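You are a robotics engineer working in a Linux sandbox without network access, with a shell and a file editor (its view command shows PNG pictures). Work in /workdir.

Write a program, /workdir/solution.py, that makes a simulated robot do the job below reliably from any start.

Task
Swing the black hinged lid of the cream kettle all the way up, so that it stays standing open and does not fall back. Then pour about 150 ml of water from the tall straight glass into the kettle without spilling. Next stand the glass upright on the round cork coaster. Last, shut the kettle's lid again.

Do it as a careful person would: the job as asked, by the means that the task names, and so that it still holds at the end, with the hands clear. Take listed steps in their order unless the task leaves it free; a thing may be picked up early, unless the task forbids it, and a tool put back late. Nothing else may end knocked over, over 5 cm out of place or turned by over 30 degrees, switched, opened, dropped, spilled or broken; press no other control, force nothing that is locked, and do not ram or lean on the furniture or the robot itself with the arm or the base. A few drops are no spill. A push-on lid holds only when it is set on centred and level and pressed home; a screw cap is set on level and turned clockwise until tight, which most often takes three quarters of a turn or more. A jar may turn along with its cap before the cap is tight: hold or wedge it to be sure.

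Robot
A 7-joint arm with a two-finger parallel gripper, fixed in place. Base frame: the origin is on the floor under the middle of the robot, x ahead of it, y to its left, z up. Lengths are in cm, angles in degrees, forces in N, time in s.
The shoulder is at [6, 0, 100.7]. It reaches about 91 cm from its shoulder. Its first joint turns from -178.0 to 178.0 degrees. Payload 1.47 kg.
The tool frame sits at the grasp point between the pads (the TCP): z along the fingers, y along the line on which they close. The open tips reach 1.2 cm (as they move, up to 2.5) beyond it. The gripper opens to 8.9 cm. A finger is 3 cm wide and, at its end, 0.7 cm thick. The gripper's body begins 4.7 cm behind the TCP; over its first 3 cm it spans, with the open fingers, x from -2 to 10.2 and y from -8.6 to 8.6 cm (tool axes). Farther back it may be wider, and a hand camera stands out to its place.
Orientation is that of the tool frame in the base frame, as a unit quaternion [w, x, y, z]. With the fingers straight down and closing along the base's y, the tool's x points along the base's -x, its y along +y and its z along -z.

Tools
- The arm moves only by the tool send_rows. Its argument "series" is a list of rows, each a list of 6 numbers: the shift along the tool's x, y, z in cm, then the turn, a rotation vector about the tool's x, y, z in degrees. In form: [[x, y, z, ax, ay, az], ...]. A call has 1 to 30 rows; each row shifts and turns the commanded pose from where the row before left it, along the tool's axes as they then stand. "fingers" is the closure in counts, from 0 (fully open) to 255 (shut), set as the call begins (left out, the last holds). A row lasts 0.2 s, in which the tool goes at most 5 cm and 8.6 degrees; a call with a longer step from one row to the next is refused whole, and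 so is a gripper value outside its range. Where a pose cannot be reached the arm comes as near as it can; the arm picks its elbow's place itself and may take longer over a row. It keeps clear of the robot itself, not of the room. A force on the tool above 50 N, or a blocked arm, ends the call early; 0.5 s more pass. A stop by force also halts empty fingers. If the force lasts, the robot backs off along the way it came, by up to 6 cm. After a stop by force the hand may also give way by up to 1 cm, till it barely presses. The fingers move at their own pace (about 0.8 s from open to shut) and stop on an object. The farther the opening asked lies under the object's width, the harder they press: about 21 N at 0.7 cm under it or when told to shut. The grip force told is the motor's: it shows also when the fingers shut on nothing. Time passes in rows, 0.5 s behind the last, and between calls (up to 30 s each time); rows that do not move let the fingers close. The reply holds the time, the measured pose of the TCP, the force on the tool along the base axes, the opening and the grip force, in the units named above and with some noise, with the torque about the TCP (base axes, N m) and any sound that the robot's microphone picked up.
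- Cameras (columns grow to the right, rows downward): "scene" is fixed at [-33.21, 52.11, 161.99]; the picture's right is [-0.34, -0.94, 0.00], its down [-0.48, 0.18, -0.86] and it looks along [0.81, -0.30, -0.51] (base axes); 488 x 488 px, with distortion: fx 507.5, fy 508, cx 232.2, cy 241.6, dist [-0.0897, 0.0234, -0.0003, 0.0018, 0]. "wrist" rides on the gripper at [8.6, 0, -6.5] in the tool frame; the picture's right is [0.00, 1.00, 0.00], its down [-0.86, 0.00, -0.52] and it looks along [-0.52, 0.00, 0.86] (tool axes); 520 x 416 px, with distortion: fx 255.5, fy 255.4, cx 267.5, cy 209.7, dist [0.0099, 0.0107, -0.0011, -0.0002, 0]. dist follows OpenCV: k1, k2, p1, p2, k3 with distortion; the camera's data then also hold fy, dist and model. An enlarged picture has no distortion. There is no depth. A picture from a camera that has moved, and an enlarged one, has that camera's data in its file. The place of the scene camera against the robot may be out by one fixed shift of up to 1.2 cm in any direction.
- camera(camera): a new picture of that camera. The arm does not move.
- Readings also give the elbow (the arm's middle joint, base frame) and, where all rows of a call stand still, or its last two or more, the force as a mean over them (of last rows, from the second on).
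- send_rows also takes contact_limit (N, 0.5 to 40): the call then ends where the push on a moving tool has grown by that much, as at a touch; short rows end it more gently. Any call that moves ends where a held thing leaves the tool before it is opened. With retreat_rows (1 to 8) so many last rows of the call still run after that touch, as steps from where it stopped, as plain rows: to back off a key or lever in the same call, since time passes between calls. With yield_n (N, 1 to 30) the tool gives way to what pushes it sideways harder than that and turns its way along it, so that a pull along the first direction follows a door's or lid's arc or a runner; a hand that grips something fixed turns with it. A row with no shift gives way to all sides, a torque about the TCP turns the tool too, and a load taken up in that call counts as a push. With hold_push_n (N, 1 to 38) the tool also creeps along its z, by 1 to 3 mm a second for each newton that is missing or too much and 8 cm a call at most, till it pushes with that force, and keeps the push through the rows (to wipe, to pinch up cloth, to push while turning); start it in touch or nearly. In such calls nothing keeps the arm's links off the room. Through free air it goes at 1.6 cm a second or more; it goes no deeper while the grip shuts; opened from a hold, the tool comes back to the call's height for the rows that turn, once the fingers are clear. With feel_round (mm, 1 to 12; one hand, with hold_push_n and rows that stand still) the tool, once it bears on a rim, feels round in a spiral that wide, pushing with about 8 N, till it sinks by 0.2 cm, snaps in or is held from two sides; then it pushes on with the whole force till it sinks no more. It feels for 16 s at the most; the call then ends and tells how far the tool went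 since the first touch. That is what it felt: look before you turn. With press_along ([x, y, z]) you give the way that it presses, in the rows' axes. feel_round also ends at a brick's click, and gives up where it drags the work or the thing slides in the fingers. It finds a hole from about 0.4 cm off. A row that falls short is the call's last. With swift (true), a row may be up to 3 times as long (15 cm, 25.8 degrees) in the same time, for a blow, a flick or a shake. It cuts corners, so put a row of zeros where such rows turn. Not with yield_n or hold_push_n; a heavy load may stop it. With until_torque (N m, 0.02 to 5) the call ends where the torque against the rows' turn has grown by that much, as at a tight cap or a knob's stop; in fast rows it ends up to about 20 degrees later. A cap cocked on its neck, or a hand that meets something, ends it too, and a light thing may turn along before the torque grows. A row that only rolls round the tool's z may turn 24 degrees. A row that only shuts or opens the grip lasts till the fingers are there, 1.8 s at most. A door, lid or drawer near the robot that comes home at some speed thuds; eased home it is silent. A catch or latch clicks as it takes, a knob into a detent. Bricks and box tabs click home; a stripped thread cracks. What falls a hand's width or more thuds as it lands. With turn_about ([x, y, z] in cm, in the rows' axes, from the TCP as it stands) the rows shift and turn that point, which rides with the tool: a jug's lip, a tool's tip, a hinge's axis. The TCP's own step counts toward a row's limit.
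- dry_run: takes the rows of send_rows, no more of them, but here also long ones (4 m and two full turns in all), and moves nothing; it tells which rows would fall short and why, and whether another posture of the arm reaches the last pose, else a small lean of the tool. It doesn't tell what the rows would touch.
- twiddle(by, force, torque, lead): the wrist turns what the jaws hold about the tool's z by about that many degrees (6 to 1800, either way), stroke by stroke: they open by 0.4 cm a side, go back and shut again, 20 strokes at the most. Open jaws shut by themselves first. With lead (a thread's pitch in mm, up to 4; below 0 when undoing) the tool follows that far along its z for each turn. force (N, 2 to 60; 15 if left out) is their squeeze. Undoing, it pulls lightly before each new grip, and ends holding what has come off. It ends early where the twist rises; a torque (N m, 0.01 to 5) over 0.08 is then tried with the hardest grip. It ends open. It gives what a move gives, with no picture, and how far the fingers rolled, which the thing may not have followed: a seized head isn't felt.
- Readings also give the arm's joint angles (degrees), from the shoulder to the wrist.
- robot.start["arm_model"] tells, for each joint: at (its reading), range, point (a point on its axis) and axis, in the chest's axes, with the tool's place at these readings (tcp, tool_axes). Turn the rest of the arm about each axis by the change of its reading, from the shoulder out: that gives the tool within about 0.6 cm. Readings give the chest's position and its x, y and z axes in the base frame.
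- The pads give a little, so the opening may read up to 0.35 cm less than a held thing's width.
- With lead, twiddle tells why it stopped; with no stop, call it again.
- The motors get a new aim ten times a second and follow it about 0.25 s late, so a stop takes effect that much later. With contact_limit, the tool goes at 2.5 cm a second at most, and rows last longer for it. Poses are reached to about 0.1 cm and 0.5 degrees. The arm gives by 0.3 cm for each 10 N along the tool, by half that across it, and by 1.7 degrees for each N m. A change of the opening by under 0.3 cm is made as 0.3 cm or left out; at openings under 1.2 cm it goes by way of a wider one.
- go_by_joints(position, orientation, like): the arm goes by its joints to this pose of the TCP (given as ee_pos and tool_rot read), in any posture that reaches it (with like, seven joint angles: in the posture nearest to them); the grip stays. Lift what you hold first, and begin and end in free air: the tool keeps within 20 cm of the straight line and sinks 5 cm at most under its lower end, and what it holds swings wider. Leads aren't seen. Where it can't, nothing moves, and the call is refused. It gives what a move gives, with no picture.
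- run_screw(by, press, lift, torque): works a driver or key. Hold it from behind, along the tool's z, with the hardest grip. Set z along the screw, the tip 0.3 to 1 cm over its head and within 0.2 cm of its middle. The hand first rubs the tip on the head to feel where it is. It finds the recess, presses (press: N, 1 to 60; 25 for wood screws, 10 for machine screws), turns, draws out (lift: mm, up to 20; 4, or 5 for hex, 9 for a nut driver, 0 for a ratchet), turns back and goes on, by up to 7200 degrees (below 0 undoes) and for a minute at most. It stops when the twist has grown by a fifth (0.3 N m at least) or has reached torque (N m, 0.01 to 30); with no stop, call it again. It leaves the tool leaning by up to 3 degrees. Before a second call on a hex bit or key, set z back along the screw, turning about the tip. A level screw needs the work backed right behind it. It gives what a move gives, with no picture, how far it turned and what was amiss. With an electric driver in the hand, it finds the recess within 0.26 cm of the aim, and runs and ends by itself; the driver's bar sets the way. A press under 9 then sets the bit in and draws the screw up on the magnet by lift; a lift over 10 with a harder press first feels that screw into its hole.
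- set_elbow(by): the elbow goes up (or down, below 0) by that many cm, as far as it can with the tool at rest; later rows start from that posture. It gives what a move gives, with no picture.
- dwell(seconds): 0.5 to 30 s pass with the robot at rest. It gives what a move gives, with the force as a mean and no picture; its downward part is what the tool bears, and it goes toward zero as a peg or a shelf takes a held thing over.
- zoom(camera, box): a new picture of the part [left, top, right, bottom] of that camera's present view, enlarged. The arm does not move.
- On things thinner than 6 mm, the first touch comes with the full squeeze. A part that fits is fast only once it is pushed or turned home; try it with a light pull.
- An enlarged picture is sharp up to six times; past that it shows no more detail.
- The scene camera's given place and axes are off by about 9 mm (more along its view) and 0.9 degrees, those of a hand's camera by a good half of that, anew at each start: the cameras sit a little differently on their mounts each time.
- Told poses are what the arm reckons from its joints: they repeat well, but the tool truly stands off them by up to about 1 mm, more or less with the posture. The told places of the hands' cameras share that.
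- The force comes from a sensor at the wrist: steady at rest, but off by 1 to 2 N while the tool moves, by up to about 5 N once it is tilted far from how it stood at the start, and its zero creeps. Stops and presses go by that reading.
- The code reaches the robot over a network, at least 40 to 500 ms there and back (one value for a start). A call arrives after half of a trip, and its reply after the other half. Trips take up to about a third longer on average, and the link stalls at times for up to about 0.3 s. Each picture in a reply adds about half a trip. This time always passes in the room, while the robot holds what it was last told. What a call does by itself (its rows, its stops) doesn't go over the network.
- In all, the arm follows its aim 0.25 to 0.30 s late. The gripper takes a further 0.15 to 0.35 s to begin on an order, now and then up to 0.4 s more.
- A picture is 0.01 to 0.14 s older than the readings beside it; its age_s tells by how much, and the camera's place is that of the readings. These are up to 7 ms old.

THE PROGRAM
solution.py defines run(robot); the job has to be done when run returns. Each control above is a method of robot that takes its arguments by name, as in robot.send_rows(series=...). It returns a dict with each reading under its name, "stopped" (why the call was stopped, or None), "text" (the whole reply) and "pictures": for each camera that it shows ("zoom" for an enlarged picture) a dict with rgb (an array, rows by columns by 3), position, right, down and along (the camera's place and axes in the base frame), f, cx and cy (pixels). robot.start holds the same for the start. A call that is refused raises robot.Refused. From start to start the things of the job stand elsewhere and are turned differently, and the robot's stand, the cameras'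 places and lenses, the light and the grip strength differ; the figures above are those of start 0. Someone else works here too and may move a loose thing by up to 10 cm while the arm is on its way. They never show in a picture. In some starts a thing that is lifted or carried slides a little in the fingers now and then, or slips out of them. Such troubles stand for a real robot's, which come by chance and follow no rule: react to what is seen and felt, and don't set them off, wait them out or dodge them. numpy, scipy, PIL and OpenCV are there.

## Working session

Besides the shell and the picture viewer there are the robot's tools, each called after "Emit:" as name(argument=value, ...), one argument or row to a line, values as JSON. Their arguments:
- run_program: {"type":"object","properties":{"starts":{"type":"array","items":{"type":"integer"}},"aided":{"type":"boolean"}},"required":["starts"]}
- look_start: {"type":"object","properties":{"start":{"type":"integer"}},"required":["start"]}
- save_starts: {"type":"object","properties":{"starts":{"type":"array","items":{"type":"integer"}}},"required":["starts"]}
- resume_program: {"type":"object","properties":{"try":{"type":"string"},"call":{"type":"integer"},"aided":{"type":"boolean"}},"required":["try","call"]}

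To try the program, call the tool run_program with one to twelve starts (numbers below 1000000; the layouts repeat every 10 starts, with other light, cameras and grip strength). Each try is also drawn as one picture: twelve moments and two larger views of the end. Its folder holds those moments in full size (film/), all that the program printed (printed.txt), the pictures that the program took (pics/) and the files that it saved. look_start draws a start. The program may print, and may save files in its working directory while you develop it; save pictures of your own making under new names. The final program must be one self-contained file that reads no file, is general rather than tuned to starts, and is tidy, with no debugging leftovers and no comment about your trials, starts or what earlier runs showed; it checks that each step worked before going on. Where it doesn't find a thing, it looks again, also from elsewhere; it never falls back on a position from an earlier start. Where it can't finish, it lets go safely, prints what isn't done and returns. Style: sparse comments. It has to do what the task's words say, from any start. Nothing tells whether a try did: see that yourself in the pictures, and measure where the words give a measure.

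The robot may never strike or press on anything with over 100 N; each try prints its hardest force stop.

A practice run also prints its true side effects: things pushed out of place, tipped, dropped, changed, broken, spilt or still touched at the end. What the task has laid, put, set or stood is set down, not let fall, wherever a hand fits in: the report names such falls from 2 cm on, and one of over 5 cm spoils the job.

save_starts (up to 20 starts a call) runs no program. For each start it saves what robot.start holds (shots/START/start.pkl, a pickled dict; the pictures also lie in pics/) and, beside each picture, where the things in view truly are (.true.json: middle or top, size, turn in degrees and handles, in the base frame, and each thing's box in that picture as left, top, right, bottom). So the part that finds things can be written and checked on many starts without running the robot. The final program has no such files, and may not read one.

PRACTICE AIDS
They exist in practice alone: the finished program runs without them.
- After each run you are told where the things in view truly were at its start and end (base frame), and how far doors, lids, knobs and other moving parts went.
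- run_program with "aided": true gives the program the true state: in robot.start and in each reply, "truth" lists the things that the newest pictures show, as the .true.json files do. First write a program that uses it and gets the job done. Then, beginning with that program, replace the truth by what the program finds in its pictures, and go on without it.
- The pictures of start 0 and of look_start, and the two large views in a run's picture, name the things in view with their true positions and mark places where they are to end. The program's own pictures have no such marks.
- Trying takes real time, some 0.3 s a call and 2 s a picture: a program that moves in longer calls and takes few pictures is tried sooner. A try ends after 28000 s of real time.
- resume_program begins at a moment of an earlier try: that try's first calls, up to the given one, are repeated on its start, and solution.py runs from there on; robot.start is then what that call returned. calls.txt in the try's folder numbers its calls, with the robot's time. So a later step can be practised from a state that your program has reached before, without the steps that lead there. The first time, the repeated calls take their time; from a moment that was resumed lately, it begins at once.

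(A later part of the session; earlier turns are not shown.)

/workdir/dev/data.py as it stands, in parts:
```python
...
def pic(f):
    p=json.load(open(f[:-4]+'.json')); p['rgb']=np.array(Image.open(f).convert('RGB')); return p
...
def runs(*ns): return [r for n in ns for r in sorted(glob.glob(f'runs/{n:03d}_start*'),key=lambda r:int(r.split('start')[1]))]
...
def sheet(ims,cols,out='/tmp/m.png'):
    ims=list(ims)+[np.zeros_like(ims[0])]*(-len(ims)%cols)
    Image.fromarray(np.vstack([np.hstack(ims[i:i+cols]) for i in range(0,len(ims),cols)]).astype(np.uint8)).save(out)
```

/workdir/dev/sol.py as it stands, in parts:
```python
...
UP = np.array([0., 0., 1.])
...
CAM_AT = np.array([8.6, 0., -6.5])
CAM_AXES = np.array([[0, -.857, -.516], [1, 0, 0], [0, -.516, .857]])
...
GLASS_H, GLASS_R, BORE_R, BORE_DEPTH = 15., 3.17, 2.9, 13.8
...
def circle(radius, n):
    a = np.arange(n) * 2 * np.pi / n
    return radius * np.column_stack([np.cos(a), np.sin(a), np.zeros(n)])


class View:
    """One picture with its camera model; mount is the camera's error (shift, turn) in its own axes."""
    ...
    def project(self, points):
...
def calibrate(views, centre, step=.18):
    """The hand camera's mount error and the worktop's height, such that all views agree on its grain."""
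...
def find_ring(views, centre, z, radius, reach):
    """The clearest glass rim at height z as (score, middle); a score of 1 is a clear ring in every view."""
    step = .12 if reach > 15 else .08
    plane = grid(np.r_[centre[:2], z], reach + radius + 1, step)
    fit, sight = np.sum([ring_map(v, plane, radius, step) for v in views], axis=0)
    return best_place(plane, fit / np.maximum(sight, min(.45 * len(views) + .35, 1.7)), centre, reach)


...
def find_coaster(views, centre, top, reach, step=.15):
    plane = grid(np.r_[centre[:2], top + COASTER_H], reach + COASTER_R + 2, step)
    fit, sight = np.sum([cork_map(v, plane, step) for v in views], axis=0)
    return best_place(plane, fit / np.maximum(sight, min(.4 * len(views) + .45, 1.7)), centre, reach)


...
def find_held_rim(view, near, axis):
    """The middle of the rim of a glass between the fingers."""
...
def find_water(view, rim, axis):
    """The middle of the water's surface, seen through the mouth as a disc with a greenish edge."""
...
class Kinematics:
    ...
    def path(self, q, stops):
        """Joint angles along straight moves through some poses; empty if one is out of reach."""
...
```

Emit:
run_program(
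  starts=[120450,338761,57092,641203,89314,472585,210876,753947,965028,304119,18634,587301],
)

```text
start 120450: the program ran to its end; ended at 229 s after 124 calls; force stops 0; side effects: none; picture: runs/022_start120450/film.png
truly, at the start (base frame, cm): kettle lid middle [54.0, 44.8, 112.5], turned to -0.0 degrees (shut 0.0, open 82.0); tall glass middle [36.7, 38.4, 98.5], turned 17.0 degrees; kettle middle [56.0, 42.8, 102.4], turned -45.0 degrees; coaster top [22.8, 31.3, 91.6], turned 143.0 degrees; sponge middle [44.4, 11.9, 92.6]; used goblet middle [56.1, 21.4, 99.5], turned -135.0 degrees
truly, at the end (base frame, cm): kettle lid middle [54.0, 44.7, 112.5], turned to -0.0 degrees (shut 0.0, open 82.0); tall glass middle [22.8, 31.2, 99.1], turned 38.0 degrees; kettle middle [56.0, 42.7, 102.4], turned -45.0 degrees; kettle switch middle [50.9, 34.2, 94.8], turned to 0.0 degrees (shut 0.0, open 14.0); used goblet middle [56.1, 21.4, 99.5], turned -135.0 degrees; kettle base middle [53.7, 45.0, 92.1], turned -45.0 degrees; coaster middle [22.8, 31.3, 91.3], turned 143.0 degrees; kettle base plug middle [59.2, 66.3, 110.0], turned -45.0 degrees; sponge middle [44.4, 11.9, 92.6]; kettle base cord middle [58.3, 62.0, 95.6]; top sink unit drawer middle [45.6, 28.8, 77.9], slid to 0.0 (shut 0.0, open 47.5)
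truly, parts that move: kettle lid turns from 0 (shut) to 82 (open) degrees: -0 at the start, -0 to 82 on the way, -0 at the end; kettle switch turns from 0 (shut) to 14 (open) degrees: 0 at the start, 0 to 0 on the way, 0 at the end; top sink unit drawer slides from 0 (shut) to 475 (open) mm: 0 at the start, 0 to 0 on the way, 0 at the end; second sink unit drawer slides from 0 (shut) to 475 (open) mm: 0 at the start, 0 to 0 on the way, 0 at the end; tap spout turns from 0 (shut) to 60 (open) degrees: 0 at the start, 0 to 0 on the way, 0 at the end

start 338761: the program ran to its end; ended at 246 s after 124 calls; force stops 0; side effects: none; picture: runs/022_start338761/film.png
truly, at the start (base frame, cm): kettle lid middle [54.0, 51.8, 112.5], turned to -0.0 degrees (shut 0.0, open 82.0); tall glass middle [35.1, 38.9, 98.5], turned -60.0 degrees; kettle middle [56.0, 49.8, 102.4], turned -45.0 degrees; coaster top [25.8, 27.8, 91.6], turned -50.0 degrees; sponge middle [44.4, 19.0, 92.6]
truly, at the end (base frame, cm): kettle lid middle [54.1, 51.8, 112.5], turned to -0.0 degrees (shut 0.0, open 82.0); tall glass middle [25.8, 27.9, 99.1], turned -48.0 degrees; kettle middle [56.1, 49.8, 102.4], turned -44.0 degrees; kettle switch middle [51.1, 41.2, 94.8], turned to 0.0 degrees (shut 0.0, open 14.0); used goblet middle [56.1, 28.5, 99.5], turned -135.0 degrees; kettle base middle [53.7, 52.1, 92.1], turned -45.0 degrees; kettle base plug middle [59.2, 73.4, 110.0], turned -45.0 degrees; coaster middle [25.8, 27.8, 91.3], turned -50.0 degrees; sponge middle [44.4, 19.0, 92.6]; kettle base cord middle [58.3, 69.1, 95.6]; top sink unit drawer middle [45.6, 35.9, 77.9], slid to 0.0 (shut 0.0, open 47.5)
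truly, parts that move: kettle lid turns from 0 (shut) to 82 (open) degrees: -0 at the start, -0 to 82 on the way, -0 at the end; kettle switch turns from 0 (shut) to 14 (open) degrees: 0 at the start, 0 to 0 on the way, 0 at the end; top sink unit drawer slides from 0 (shut) to 475 (open) mm: 0 at the start, 0 to 0 on the way, 0 at the end; tap spout turns from 0 (shut) to 60 (open) degrees: 0 at the start, 0 to 0 on the way, 0 at the end; second sink unit drawer slides from 0 (shut) to 475 (open) mm: 0 at the start, 0 to 0 on the way, 0 at the end

start 57092: the program ran to its end; ended at 214 s after 125 calls; force stops 0; side effects: none; picture: runs/022_start57092/film.png
truly, at the start (base frame, cm): kettle lid middle [69.9, -6.6, 112.5], turned to -0.0 degrees (shut 0.0, open 82.0); tall glass middle [48.3, 4.3, 98.5], turned -55.0 degrees; kettle middle [69.8, -9.4, 102.4], turned -90.0 degrees; coaster top [40.1, -9.8, 91.6], turned -70.0 degrees; sponge middle [39.8, -23.0, 92.6]
truly, at the end (base frame, cm): kettle lid middle [69.8, -6.6, 112.5], turned to -0.0 degrees (shut 0.0, open 82.0); tall glass middle [40.4, -9.4, 99.1], turned -66.0 degrees; kettle middle [69.8, -9.4, 102.4], turned -90.0 degrees; coaster top [40.1, -9.8, 91.6], turned -70.0 degrees; kettle switch middle [60.1, -11.9, 94.8], turned to 0.0 degrees (shut 0.0, open 14.0); used goblet middle [54.8, -24.5, 99.5], turned 180.0 degrees; kettle base middle [69.8, -6.2, 92.1], turned -90.0 degrees; coaster middle [40.1, -9.8, 91.3], turned -70.0 degrees; kettle base plug middle [88.8, 5.0, 110.0], turned -90.0 degrees; sponge middle [39.8, -23.0, 92.6]; kettle base cord middle [85.1, 2.6, 95.6]
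truly, parts that move: kettle lid turns from 0 (shut) to 82 (open) degrees: -0 at the start, -0 to 82 on the way, -0 at the end; kettle switch turns from 0 (shut) to 14 (open) degrees: 0 at the start, 0 to 0 on the way, 0 at the end

start 641203: the program ran to its end; ended at 274 s after 158 calls; force stops 0; side effects: none; picture: runs/022_start641203/film.png
truly, at the start (base frame, cm): kettle lid middle [54.0, 44.8, 112.5], turned to -0.0 degrees (shut 0.0, open 82.0); tall glass middle [43.9, 29.9, 98.5], turned -151.0 degrees; kettle middle [56.0, 42.8, 102.4], turned -45.0 degrees; coaster top [22.0, 23.8, 91.6], turned -22.0 degrees; sponge middle [44.4, 11.9, 92.6]
truly, at the end (base frame, cm): kettle lid middle [54.0, 44.8, 112.5], turned to -0.0 degrees (shut 0.0, open 82.0); tall glass middle [21.5, 23.5, 99.1], turned -112.0 degrees; kettle middle [56.0, 42.7, 102.4], turned -45.0 degrees; coaster top [22.0, 23.8, 91.6], turned -22.0 degrees; kettle switch middle [50.8, 34.2, 94.8], turned to 0.0 degrees (shut 0.0, open 14.0); used goblet middle [56.1, 21.4, 99.5], turned -135.0 degrees; kettle base middle [53.7, 45.0, 92.1], turned -45.0 degrees; kettle base plug middle [59.2, 66.3, 110.0], turned -45.0 degrees; coaster middle [22.0, 23.8, 91.3], turned -22.0 degrees; sponge middle [44.4, 11.9, 92.6]; kettle base cord middle [58.3, 62.0, 95.6]; top sink unit drawer middle [45.6, 28.8, 77.9], slid to 0.0 (shut 0.0, open 47.5)
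truly, parts that move: kettle lid turns from 0 (shut) to 82 (open) degrees: -0 at the start, -0 to 82 on the way, -0 at the end; kettle switch turns from 0 (shut) to 14 (open) degrees: 0 at the start, 0 to 0 on the way, 0 at the end; top sink unit drawer slides from 0 (shut) to 475 (open) mm: 0 at the start, 0 to 0 on the way, 0 at the end; second sink unit drawer slides from 0 (shut) to 475 (open) mm: 0 at the start, 0 to 0 on the way, 0 at the end; tap spout turns from 0 (shut) to 60 (open) degrees: 0 at the start, 0 to 0 on the way, 0 at the end

start 89314: the program ran to its end; ended at 213 s after 117 calls; force stops 0; side effects: none; picture: runs/022_start89314/film.png
truly, at the start (base frame, cm): kettle lid middle [6.5, 64.9, 112.5], turned to -0.0 degrees (shut 0.0, open 82.0); tall glass middle [-1.1, 42.6, 98.5], turned 94.0 degrees; kettle middle [9.3, 64.8, 102.4], turned 0.0 degrees; coaster top [9.8, 44.7, 91.6], turned 84.0 degrees; sponge middle [23.0, 34.8, 92.6]; used goblet middle [24.5, 49.8, 99.5], turned -90.0 degrees
truly, at the end (base frame, cm): kettle lid middle [6.6, 64.9, 112.5], turned to -0.0 degrees (shut 0.0, open 82.0); tall glass middle [9.7, 44.5, 99.1], turned 70.0 degrees; kettle middle [9.4, 64.8, 102.4], turned 0.0 degrees; coaster top [9.8, 44.7, 91.6], turned 84.0 degrees; kettle switch middle [11.8, 55.2, 94.8], turned to 0.0 degrees (shut 0.0, open 14.0); coaster middle [9.8, 44.7, 91.3], turned 84.0 degrees; used goblet middle [24.5, 49.8, 99.5], turned -90.0 degrees; kettle base middle [6.2, 64.8, 92.1], turned 0.0 degrees; kettle base plug middle [-5.0, 83.8, 110.0], turned 0.0 degrees; sponge middle [23.0, 34.8, 92.6]; kettle base cord middle [-2.6, 80.1, 95.6]
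truly, parts that move: kettle lid turns from 0 (shut) to 82 (open) degrees: -0 at the start, -0 to 81.8 on the way, -0 at the end; kettle switch turns from 0 (shut) to 14 (open) degrees: 0 at the start, 0 to 0 on the way, 0 at the end

start 472585: the program ran to its end; ended at 222 s after 124 calls; force stops 0; side effects: none; picture: runs/022_start472585/film.png
truly, at the start (base frame, cm): kettle lid middle [54.0, 44.8, 112.5], turned to -0.0 degrees (shut 0.0, open 82.0); tall glass middle [33.7, 34.7, 98.5], turned -44.0 degrees; kettle middle [56.0, 42.8, 102.4], turned -45.0 degrees; coaster top [38.5, 24.3, 91.6], turned 36.0 degrees; sponge middle [44.4, 11.9, 92.6]; used goblet middle [56.1, 21.4, 99.5], turned -135.0 degrees
truly, at the end (base frame, cm): kettle lid middle [54.0, 44.8, 112.5], turned to -0.0 degrees (shut 0.0, open 82.0); tall glass middle [38.6, 24.1, 99.1], turned -59.0 degrees; kettle middle [56.0, 42.8, 102.4], turned -45.0 degrees; coaster top [38.5, 24.3, 91.6], turned 36.0 degrees; kettle switch middle [50.9, 34.2, 94.8], turned to 0.0 degrees (shut 0.0, open 14.0); used goblet middle [56.1, 21.4, 99.5], turned -135.0 degrees; coaster middle [38.5, 24.3, 91.3], turned 36.0 degrees; kettle base middle [53.7, 45.0, 92.1], turned -45.0 degrees; kettle base plug middle [59.2, 66.3, 110.0], turned -45.0 degrees; sponge middle [44.4, 11.9, 92.6]; kettle base cord middle [58.3, 62.0, 95.6]
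truly, parts that move: kettle lid turns from 0 (shut) to 82 (open) degrees: -0 at the start, -0 to 81.8 on the way, -0 at the end; kettle switch turns from 0 (shut) to 14 (open) degrees: 0 at the start, 0 to 0 on the way, 0 at the end; tap spout turns from 0 (shut) to 60 (open) degrees: 0 at the start, 0 to 0 on the way, 0 at the end

start 210876: the program ran to its end; ended at 252 s after 125 calls; force stops 0; side effects: none; picture: runs/022_start210876/film.png
truly, at the start (base frame, cm): kettle lid middle [54.0, 51.8, 112.5], turned to -0.0 degrees (shut 0.0, open 82.0); tall glass middle [31.3, 50.6, 98.5], turned 134.0 degrees; kettle middle [56.0, 49.8, 102.4], turned -45.0 degrees; coaster top [35.1, 37.0, 91.6], turned 82.0 degrees
truly, at the end (base frame, cm): kettle lid middle [54.0, 51.9, 112.5], turned to -0.0 degrees (shut 0.0, open 82.0); tall glass middle [35.2, 37.0, 99.1], turned 122.0 degrees; kettle middle [56.0, 49.9, 102.4], turned -44.0 degrees; kettle switch middle [50.9, 41.3, 94.8], turned to 0.0 degrees (shut 0.0, open 14.0); coaster middle [35.1, 37.0, 91.3], turned 82.0 degrees; used goblet middle [56.1, 28.5, 99.5], turned -135.0 degrees; kettle base middle [53.7, 52.1, 92.1], turned -45.0 degrees; kettle base plug middle [59.2, 73.4, 110.0], turned -45.0 degrees; sponge middle [44.4, 19.0, 92.6]; kettle base cord middle [58.3, 69.1, 95.6]
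truly, parts that move: kettle lid turns from 0 (shut) to 82 (open) degrees: -0 at the start, -0 to 82 on the way, -0 at the end; kettle switch turns from 0 (shut) to 14 (open) degrees: 0 at the start, 0 to 0 on the way, 0 at the end; tap spout turns from 0 (shut) to 60 (open) degrees: 0 at the start, 0 to 0 on the way, 0 at the end

start 753947: the program ran to its end; ended at 231 s after 124 calls; force stops 0; side effects: none; picture: runs/022_start753947/film.png
truly, at the start (base frame, cm): kettle lid middle [57.6, 41.2, 112.5], turned to -0.0 degrees (shut 0.0, open 82.0); tall glass middle [30.9, 36.6, 98.5], turned 67.0 degrees; kettle middle [59.5, 39.2, 102.4], turned -45.0 degrees; coaster top [45.9, 24.0, 91.6], turned 126.0 degrees; sponge middle [47.9, 8.4, 92.6]
truly, at the end (base frame, cm): kettle lid middle [57.6, 41.2, 112.5], turned to -0.0 degrees (shut 0.0, open 82.0); tall glass middle [45.7, 24.1, 99.1], turned 43.0 degrees; kettle middle [59.6, 39.2, 102.4], turned -45.0 degrees; kettle switch middle [54.5, 30.6, 94.8], turned to 0.0 degrees (shut 0.0, open 14.0); coaster middle [45.9, 24.0, 91.3], turned 126.0 degrees; used goblet middle [59.6, 17.9, 99.5], turned -135.0 degrees; kettle base middle [57.3, 41.4, 92.1], turned -45.0 degrees; kettle base plug middle [62.8, 62.8, 110.0], turned -45.0 degrees; sponge middle [47.9, 8.4, 92.6]; kettle base cord middle [61.8, 58.4, 95.6]
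truly, parts that move: kettle lid turns from 0 (shut) to 82 (open) degrees: -0 at the start, -0 to 82 on the way, -0 at the end; kettle switch turns from 0 (shut) to 14 (open) degrees: 0 at the start, 0 to 0 on the way, 0 at the end; tap spout turns from 0 (shut) to 60 (open) degrees: 0 at the start, 0 to 0 on the way, 0 at the end

start 965028: the program ran to its end; ended at 251 s after 123 calls; force stops 0; side effects: none; picture: runs/022_start965028/film.png
truly, at the start (base frame, cm): kettle lid middle [57.6, 48.3, 112.5], turned to -0.0 degrees (shut 0.0, open 82.0); tall glass middle [25.5, 26.3, 98.5], turned -58.0 degrees; kettle middle [59.5, 46.3, 102.4], turned -45.0 degrees; coaster top [37.9, 34.1, 91.6], turned 109.0 degrees
truly, at the end (base frame, cm): kettle lid middle [57.6, 48.3, 112.5], turned to -0.0 degrees (shut 0.0, open 82.0); tall glass middle [37.7, 34.0, 99.1], turned -84.0 degrees; kettle middle [59.6, 46.3, 102.4], turned -44.0 degrees; kettle switch middle [54.6, 37.7, 94.8], turned to 0.0 degrees (shut 0.0, open 14.0); coaster middle [37.9, 34.1, 91.3], turned 109.0 degrees; used goblet middle [59.6, 25.0, 99.5], turned -135.0 degrees; kettle base middle [57.3, 48.5, 92.1], turned -45.0 degrees; kettle base plug middle [62.8, 69.9, 110.0], turned -45.0 degrees; sponge middle [47.9, 15.4, 92.6]; kettle base cord middle [61.8, 65.5, 95.6]
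truly, parts that move: kettle lid turns from 0 (shut) to 82 (open) degrees: -0 at the start, -0 to 82 on the way, -0 at the end; kettle switch turns from 0 (shut) to 14 (open) degrees: 0 at the start, 0 to 0 on the way, 0 at the end; top sink unit drawer slides from 0 (shut) to 475 (open) mm: 0 at the start, 0 to 0 on the way, 0 at the end; second sink unit drawer slides from 0 (shut) to 475 (open) mm: 0 at the start, 0 to 0 on the way, 0 at the end

start 304119: the program ran to its end; ended at 204 s after 121 calls; force stops 0; side effects: none; picture: runs/022_start304119/film.png
truly, at the start (base frame, cm): kettle lid middle [57.6, 41.2, 112.5], turned to -0.0 degrees (shut 0.0, open 82.0); tall glass middle [28.6, 17.3, 98.5], turned -151.0 degrees; kettle middle [59.5, 39.2, 102.4], turned -45.0 degrees; coaster top [51.0, 24.5, 91.6], turned 39.0 degrees; used goblet middle [59.6, 17.9, 99.5], turned -135.0 degrees; sponge middle [47.9, 8.4, 92.6]; kettle switch middle [54.4, 30.7, 94.8], turned to 0.0 degrees (shut 0.0, open 14.0)
truly, at the end (base frame, cm): kettle lid middle [57.6, 41.2, 112.5], turned to -0.0 degrees (shut 0.0, open 82.0); tall glass middle [50.8, 25.0, 99.1], turned 151.0 degrees; kettle middle [59.6, 39.2, 102.4], turned -45.0 degrees; kettle switch middle [54.5, 30.7, 94.8], turned to 0.0 degrees (shut 0.0, open 14.0); used goblet middle [59.6, 17.9, 99.5], turned -135.0 degrees; coaster middle [51.0, 24.6, 91.3], turned 39.0 degrees; kettle base middle [57.3, 41.5, 92.1], turned -45.0 degrees; kettle base plug middle [62.8, 62.8, 110.0], turned -45.0 degrees; sponge middle [47.9, 8.4, 92.6]; kettle base cord middle [61.8, 58.5, 95.6]; top sink unit drawer middle [49.2, 25.3, 77.9], slid to 0.0 (shut 0.0, open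 47.5)
truly, parts that move: kettle lid turns from 0 (shut) to 82 (open) degrees: -0 at the start, -0 to 82 on the way, -0 at the end; kettle switch turns from 0 (shut) to 14 (open) degrees: 0 at the start, 0 to 0 on the way, 0 at the end; top sink unit drawer slides from 0 (shut) to 475 (open) mm: 0 at the start, 0 to 0 on the way, 0 at the end; second sink unit drawer slides from 0 (shut) to 475 (open) mm: 0 at the start, 0 to 0 on the way, 0 at the end; tap spout turns from 0 (shut) to 60 (open) degrees: 0 at the start, 0 to 0 on the way, 0 at the end

start 18634: the program ran to its end; ended at 231 s after 117 calls; force stops 0; side effects: none; picture: runs/022_start18634/film.png
truly, at the start (base frame, cm): kettle lid middle [6.5, 64.9, 112.5], turned to -0.0 degrees (shut 0.0, open 82.0); tall glass middle [-1.1, 42.6, 98.5], turned 94.0 degrees; kettle middle [9.3, 64.8, 102.4], turned 0.0 degrees; sponge middle [23.0, 34.8, 92.6]; used goblet middle [24.5, 49.8, 99.5], turned -90.0 degrees
truly, at the end (base frame, cm): kettle lid middle [6.5, 64.8, 112.5], turned to -0.0 degrees (shut 0.0, open 82.0); tall glass middle [9.6, 44.6, 99.1], turned 70.0 degrees; kettle middle [9.3, 64.7, 102.4], turned -1.0 degrees; kettle switch middle [11.6, 55.0, 94.8], turned to 0.0 degrees (shut 0.0, open 14.0); coaster middle [9.8, 44.7, 91.3], turned 84.0 degrees; used goblet middle [24.5, 49.8, 99.5], turned -90.0 degrees; kettle base middle [6.2, 64.8, 92.1], turned 0.0 degrees; kettle base plug middle [-5.0, 83.8, 110.0], turned 0.0 degrees; sponge middle [23.0, 34.8, 92.6]; kettle base cord middle [-2.6, 80.1, 95.6]
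truly, parts that move: kettle lid turns from 0 (shut) to 82 (open) degrees: -0 at the start, -0 to 82 on the way, -0 at the end; kettle switch turns from 0 (shut) to 14 (open) degrees: 0 at the start, 0 to 0 on the way, 0 at the end; tap spout turns from 0 (shut) to 60 (open) degrees: 0 at the start, 0 to 0 on the way, 0 at the end

start 587301: the program ran to its end; ended at 213 s after 124 calls; force stops 0; side effects: none; picture: runs/022_start587301/film.png
truly, at the start (base frame, cm): kettle lid middle [54.0, 51.8, 112.5], turned to -0.0 degrees (shut 0.0, open 82.0); tall glass middle [35.1, 38.9, 98.5], turned -60.0 degrees; kettle middle [56.0, 49.8, 102.4], turned -45.0 degrees; coaster top [25.8, 27.8, 91.6], turned -50.0 degrees; coaster middle [25.8, 27.8, 91.3], turned -50.0 degrees
truly, at the end (base frame, cm): kettle lid middle [54.1, 51.8, 112.5], turned to -0.0 degrees (shut 0.0, open 82.0); tall glass middle [25.4, 28.3, 99.1], turned -46.0 degrees; kettle middle [56.1, 49.9, 102.4], turned -44.0 degrees; kettle switch middle [51.1, 41.2, 94.8], turned to 0.0 degrees (shut 0.0, open 14.0); used goblet middle [56.1, 28.5, 99.5], turned -135.0 degrees; kettle base middle [53.7, 52.1, 92.1], turned -45.0 degrees; kettle base plug middle [59.3, 73.4, 110.0], turned -45.0 degrees; coaster middle [25.8, 27.8, 91.3], turned -50.0 degrees; sponge middle [44.4, 19.0, 92.6]; kettle base cord middle [58.3, 69.0, 95.6]
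truly, parts that move: kettle lid turns from 0 (shut) to 82 (open) degrees: -0 at the start, -0 to 82 on the way, -0 at the end; kettle switch turns from 0 (shut) to 14 (open) degrees: 0 at the start, 0 to 0 on the way, 0 at the end; top sink unit drawer slides from 0 (shut) to 475 (open) mm: 0 at the start, 0 to 0 on the way, 0 at the end; tap spout turns from 0 (shut) to 60 (open) degrees: 0 at the start, 0 to 0 on the way, 0 at the end
```

```bash
cd /workdir; ls runs/022_start641203 runs/022_start641203/pics; cat runs/022_start*/printed.txt; cut -c1-170 runs/022_start641203/calls.txt; cat runs/022_start641203/pics/$(ls runs/022_start641203/pics | grep zoom.json | head -1)
```

```text
runs/022_start641203:
calls.txt
film
film.png
pics
printed.txt
solution.py

runs/022_start641203/pics:
000_scene.json
000_scene.png
000_wrist.json
000_wrist.png
008_wrist.json
008_wrist.png
010_wrist.json
010_wrist.png
015_wrist.json
015_wrist.png
022_wrist.json
022_wrist.png
026_wrist.json
026_wrist.png
033_wrist.json
033_wrist.png
038_wrist.json
038_wrist.png
041_wrist.json
041_wrist.png
046_wrist.json
046_wrist.png
051_wrist.json
051_wrist.png
067_wrist.json
067_wrist.png
075_wrist.json
075_wrist.png
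078_wrist.json
078_wrist.png
087_wrist.json
087_wrist.png
088_zoom.json
088_zoom.png
092_wrist.json
092_wrist.png
093_zoom.json
093_zoom.png
096_wrist.json
096_wrist.png
113_wrist.json
113_wrist.png
114_zoom.json
114_zoom.png
119_wrist.json
119_wrist.png
121_wrist.json
121_wrist.png
127_wrist.json
127_wrist.png
129_wrist.json
129_wrist.png
137_wrist.json
137_wrist.png
139_wrist.json
139_wrist.png
144_wrist.json
144_wrist.png
150_wrist.json
150_wrist.png
153_wrist.json
153_wrist.png
160_wrist.json
160_wrist.png
164_wrist.json
164_wrist.png
168_wrist.json
168_wrist.png
172_wrist.json
172_wrist.png
189_wrist.json
189_wrist.png
1 1.5 s go_by_joints
2 2.9 s go_by_joints
3 4.4 s go_by_joints
4 5.8 s go_by_joints
5 7.1 s go_by_joints
6 8.5 s go_by_joints
7 8.7 s camera
8 10.4 s go_by_joints
9 10.6 s camera
10 12.1 s go_by_joints
11 13.4 s go_by_joints
12 14.7 s go_by_joints
13 14.9 s camera
14 16.4 s go_by_joints
15 17.8 s go_by_joints
16 19.3 s go_by_joints
17 20.7 s go_by_joints
18 22.1 s go_by_joints
19 22.3 s camera
20 23.8 s go_by_joints
21 25.1 s go_by_joints
22 25.3 s camera
23 26.9 s go_by_joints
24 28.3 s go_by_joints
25 29.7 s go_by_joints
26 31.1 s go_by_joints
27 32.5 s go_by_joints
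28 32.7 s camera
29 34.2 s go_by_joints
30 35.5 s go_by_joints
31 36.8 s go_by_joints
32 37.0 s camera
33 38.6 s go_by_joints
34 40.1 s go_by_joints
35 40.3 s camera
36 48.7 s go_by_joints
37 50.1 s go_by_joints
38 51.6 s go_by_joints
39 51.8 s camera
40 53.3 s go_by_joints
41 54.7 s go_by_joints
42 56.5 s send_rows
43 56.7 s camera
44 57.9 s send_rows
45 60.2 s send_rows
46 62.5 s send_rows
47 69.6 s send_rows
48 71.7 s send_rows
49 73.6 s send_rows
50 75.2 s send_rows
51 76.6 s go_by_joints
52 78.8 s go_by_joints
53 80.9 s go_by_joints
54 82.2 s go_by_joints
55 82.4 s camera
56 84.9 s go_by_joints
57 86.4 s go_by_joints
58 87.9 s go_by_joints
59 89.4 s go_by_joints
60 90.8 s go_by_joints
61 91.1 s dry_run
62 91.2 s camera
63 93.6 s send_rows
64 93.8 s camera
65 98.6 s send_rows
66 100.3 s dwell
67 102.8 s send_rows
68 105.3 s send_rows
69 107.5 s dwell
70 109.7 s dwell
71 109.9 s camera
72 110.3 s zoom
73 113.0 s send_rows
74 115.2 s dwell
75 115.4 s camera
76 115.8 s zoom
77 119.5 s send_rows
78 119.7 s camera
79 122.0 s send_rows
80 126.3 s send_rows
81 133.0 s send_rows
82 139.8 s send_rows
83 146.1 s send_rows
84 152.8 s send_rows
85 156.5 s send_rows
86 160.0 s send_rows
87 162.2 s send_rows
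88 165.6 s send_rows
89 167.8 s dwell
90 168.0 s camera
91 168.4 s zoom
92 169.1 s dry_run
93 173.4 s send_rows
94 176.5 s send_rows
95 176.7 s camera
96 179.9 s send_rows
97 180.1 s camera
98 181.2 s send_rows
99 185.4 s send_rows
100 187.8 s send_rows
101 190.3 s send_rows
102 190.5 s camera
103 193.4 s send_rows
104 193.6 s camera
105 195.0 s dwell
106 196.6 s go_by_joints
107 198.0 s go_by_joints
108 199.6 s go_by_joints
109 201.0 s go_by_joints
110 202.5 s go_by_joints
111 202.7 s camera
112 204.4 s go_by_joints
113 204.6 s camera
114 206.0 s go_by_joints
115 207.3 s go_by_joints
116 208.7 s go_by_joints
117 208.9 s camera
118 210.4 s go_by_joints
119 211.8 s go_by_joints
120 213.2 s go_by_joints
121 214.8 s go_by_joints
122 216.2 s go_by_joints
123 216.4 s camera
124 218.0 s go_by_joints
125 219.4 s go_by_joints
126 219.6 s camera
127 221.3 s go_by_joints
128 222.7 s go_by_joints
129 224.1 s go_by_joints
130 225.5 s go_by_joints
131 226.9 s go_by_joints
132 227.1 s camera
133 228.6 s go_by_joints
134 229.9 s go_by_joints
135 231.2 s go_by_joints
136 231.4 s camera
137 233.0 s go_by_joints
138 234.5 s go_by_joints
139 234.7 s camera
140 241.7 s go_by_joints
141 243.1 s go_by_joints
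142 244.5 s go_by_joints
143 244.7 s camera
144 246.3 s go_by_joints
145 247.6 s go_by_joints
146 249.2 s go_by_joints
147 250.9 s go_by_joints
148 252.7 s send_rows
149 253.8 s send_rows
150 256.1 s send_rows
151 258.2 s send_rows
152 265.3 s send_rows
153 267.8 s send_rows
154 269.7 s send_rows
155 271.3 s send_rows
156 272.7 s go_by_joints
157 274.1 s go_by_joints
158 274.3 s camera
{"position": [42.2, 27.37, 113.76], "right": [0.8508, -0.5253, -0.0013], "down": [-0.4087, -0.6602, -0.6302], "along": [0.3302, 0.5367, -0.7765], "f": 446.3, "cx": 255.6, "cy": 86.7, "age_s": 0.048}
```

View /workdir/runs/022_start641203/film.png

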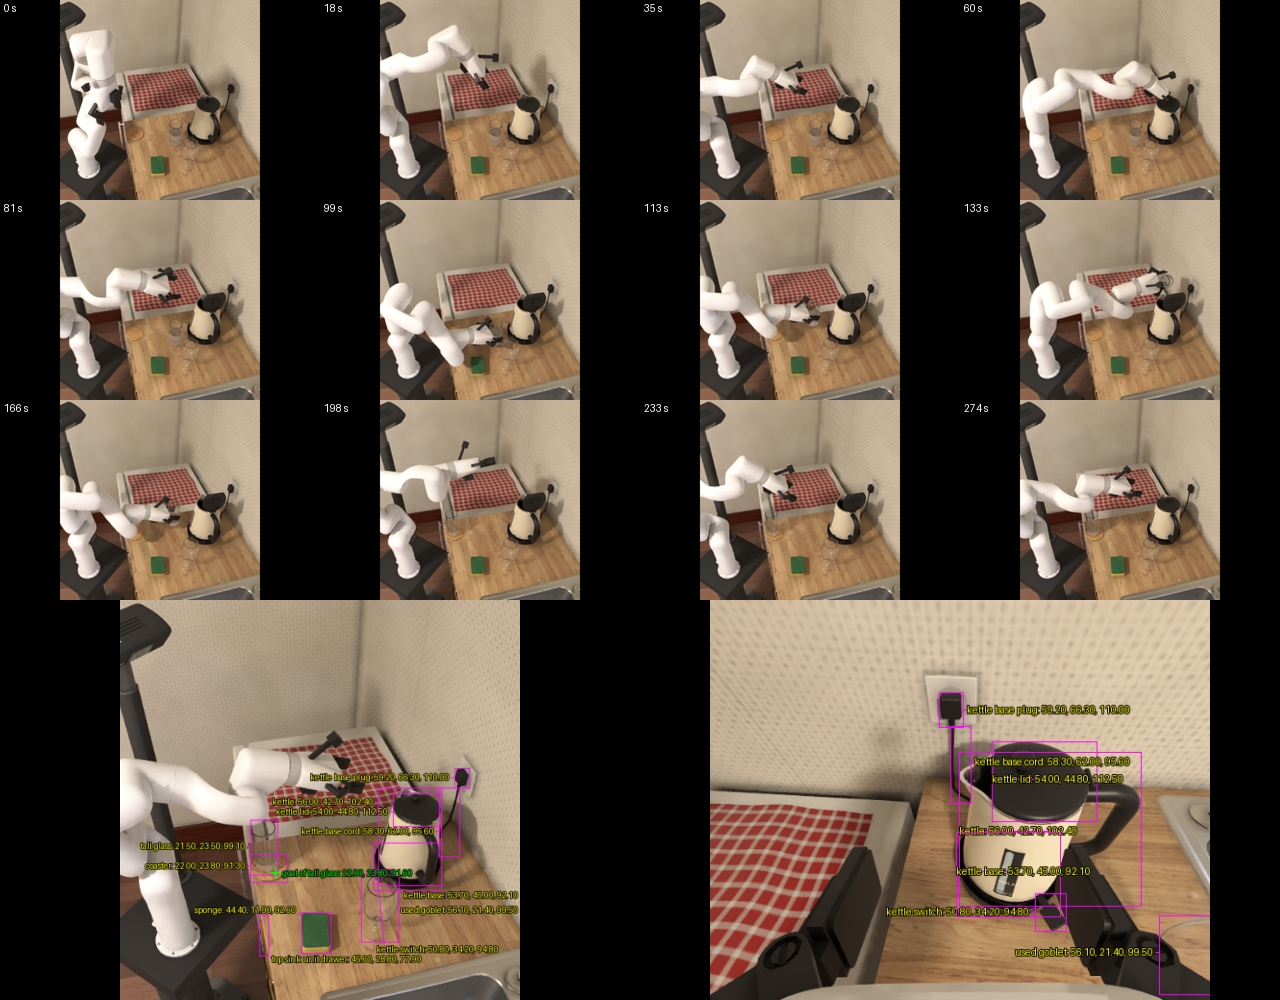

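```bash
cd /workdir; cat > dev/measure.py <<'EOF'
import sys, glob, re; sys.path.insert(0,'dev')
from data import *
import sol, cv2
from sol import *
def level(w, z):
    pw=pic(w); v=View(pw,opening=6.2)
    R=v.axes@CAM_AXES.T; tcp=v.pos-R@CAM_AT
    rim=find_held_rim(v,tcp+7*UP,UP)
    vz=View(pic(z)); water,q=find_water(vz,rim,UP)
    im=vz.rgb.astype(np.uint8).copy()
    for p in vz.project(water+circle(BORE_R,24)): cv2.circle(im,tuple(np.round(p).astype(int)),2,(255,0,0),-1)
    return np.pi*BORE_R**2*(BORE_DEPTH-np.linalg.norm(rim-water)),q,im
ims=[]
for r in runs(*map(int,sys.argv[1:])):
    out=[]
    for z in sorted(glob.glob(f'{r}/pics/*_zoom.png')):
        n=int(z.split('/')[-1][:3]); out.append(level(f'{r}/pics/{n-1:03d}_wrist.png',z))
    print(r,[f'{m:.0f} ({q:.2f})' for m,q,_ in out],'poured %.0f'%(np.mean([o[0] for o in out[:2]])-out[-1][0]))
    ims+=[cv2.resize(o[2],(245,210),interpolation=cv2.INTER_AREA) for o in (out[1],out[-1])]
sheet(ims,6)
EOF
python3 dev/measure.py 22
cat > /tmp/chk.py <<'EOF'
import sys; sys.path.insert(0,'dev')
from data import *
from sol import *
import sol,cv2
r='runs/022_start641203/pics/'
views=[View(pic(r+f'{n:03d}_wrist.png'),opening=8.89) for n in (10,15,22,26,33,38,41)]
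mount,top,agree=calibrate(views,np.array([40,30,91.]))
print(mount,top,agree)
vs=[View(pic(r+f'{n:03d}_wrist.png'),mount,8.89) for n in (127,129)]
c=np.array([21.6,23.5,top+.6])
print('coaster',find_coaster(vs,c,top,8))
print('ring',find_ring(vs[1:],c,top+GLASS_H-.1,GLASS_R-.12,8),find_ring(vs[1:],c,top+.6+GLASS_H-.1,GLASS_R-.12,5))
sheet([v.rgb for v in vs],2,'/tmp/n.png')
EOF
python3 /tmp/chk.py
```

```text
runs/022_start18634 ['211 (0.82)', '209 (0.68)', '65 (0.88)'] poured 144
runs/022_start57092 ['222 (0.66)', '223 (0.62)', '70 (0.93)'] poured 152
runs/022_start89314 ['198 (0.71)', '204 (0.69)', '53 (0.96)'] poured 148
runs/022_start120450 ['243 (0.67)', '238 (0.76)', '82 (0.91)'] poured 158
runs/022_start210876 ['209 (0.49)', '208 (0.65)', '56 (0.89)'] poured 152
runs/022_start304119 ['215 (0.90)', '214 (0.62)', '56 (0.78)'] poured 158
runs/022_start338761 ['207 (0.72)', '207 (0.70)', '52 (1.00)'] poured 155
runs/022_start472585 ['207 (0.71)', '210 (0.58)', '57 (0.95)'] poured 152
runs/022_start587301 ['214 (0.73)', '213 (0.70)', '61 (0.98)'] poured 152
runs/022_start641203 ['207 (0.84)', '206 (0.66)', '58 (0.89)'] poured 149
runs/022_start753947 ['221 (0.55)', '222 (0.67)', '70 (0.96)'] poured 151
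runs/022_start965028 ['237 (0.53)', '216 (0.74)', '60 (0.93)'] poured 166
[-0.1   0.11 -0.96  0.09  0.16  0.13] 91.00798141821745 1190
coaster (np.float32(0.7952419), array([20.4 , 20.05, 91.61]))
ring (np.float32(0.8579354), array([ 21.39,  23.69, 105.91])) (np.float32(0.94693387), array([ 21.43,  23.57, 106.51]))
```

View /tmp/m.png

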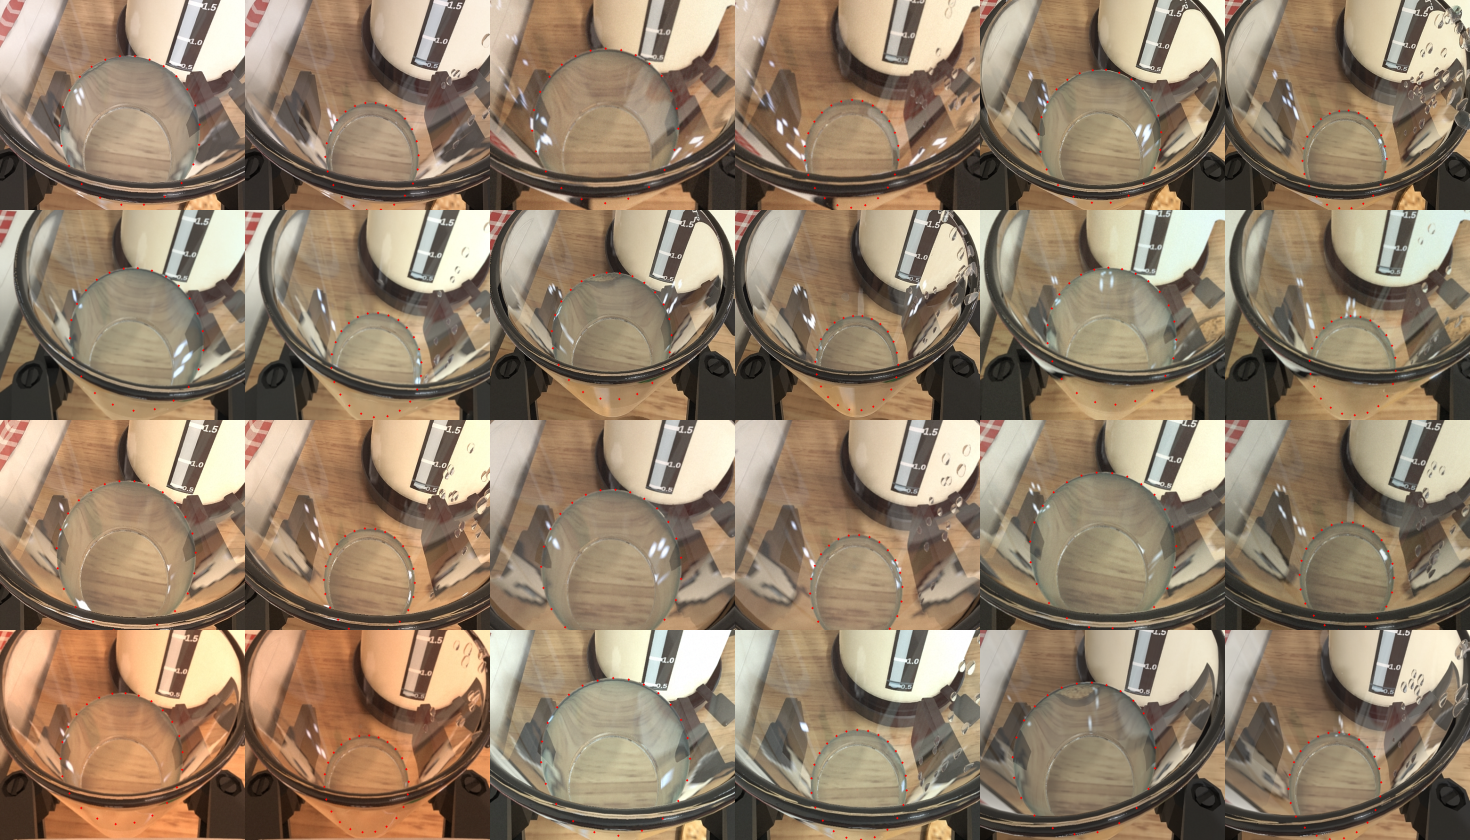

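View /tmp/n.png

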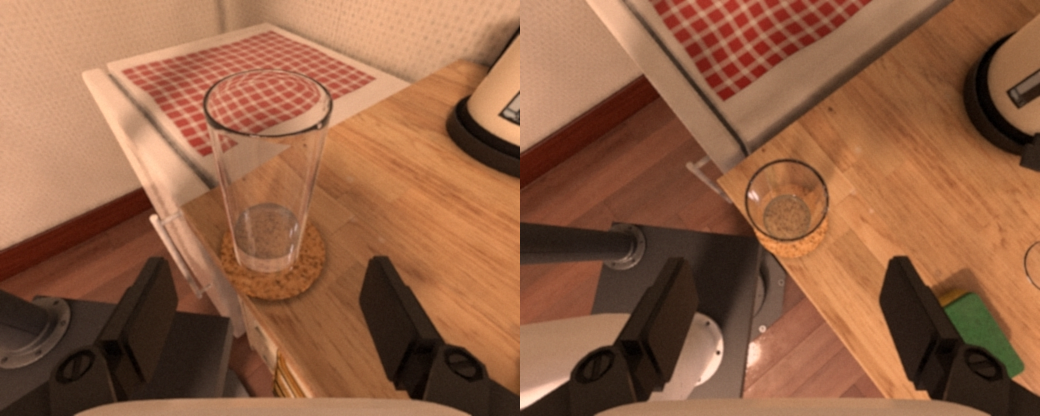

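```bash
cd /workdir; ls runs/022_start641203/film | tail -4; python3 - <<'EOF'
import sys; sys.path.insert(0,'dev')
from data import *
import cv2
ims=[]
for r in runs(22):
    im=np.array(Image.open(f'{r}/film.png').convert('RGB'))[600:1000,120:520].copy()
    fs=sorted(glob.glob(f'{r}/film/*'))
    cv2.putText(im,r.split('start')[1],(5,20),0,.7,(255,255,255),2)
    ims.append(im)
sheet(ims,4)
EOF
cmp solution.py runs/022_start641203/solution.py && echo same_as_tested; python3 -m pyflakes solution.py 2>&1 | head -5
```

```text
08_166s.png
09_198s.png
10_233s.png
11_274s.png
same_as_tested
python3.13: No module named pyflakes
```

View /tmp/m.png

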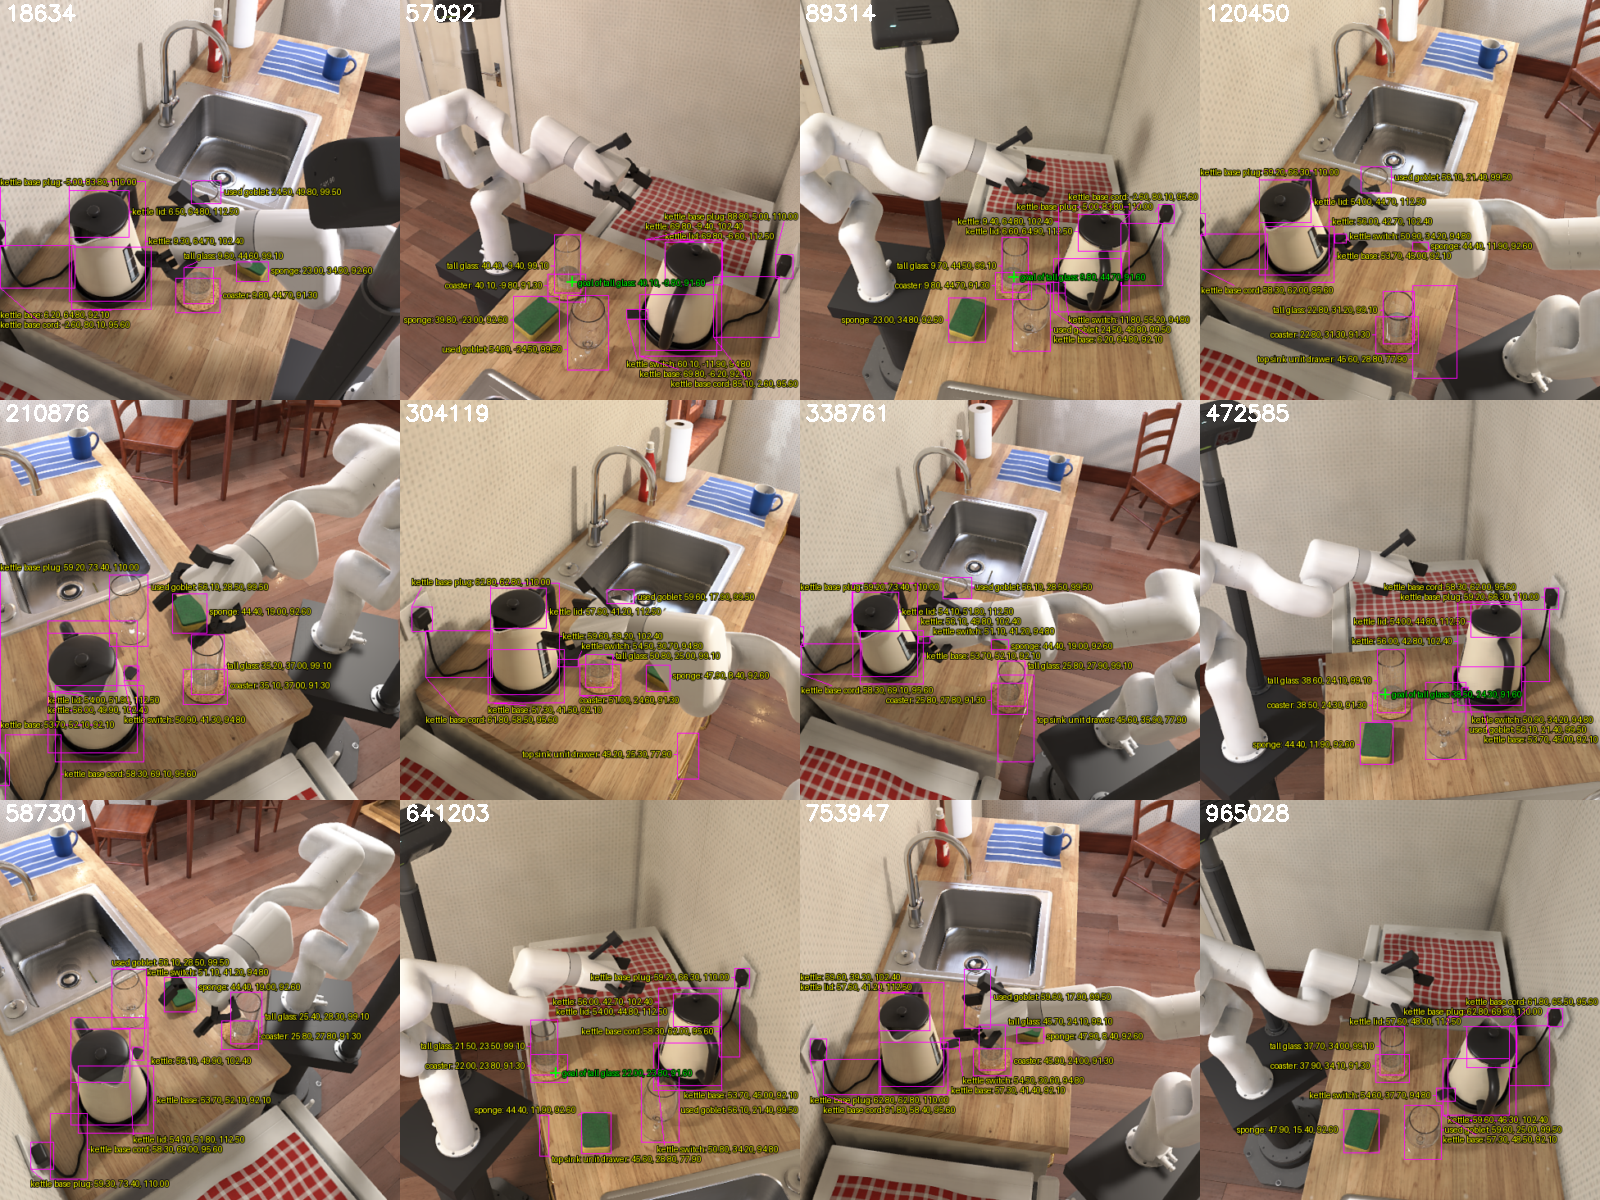

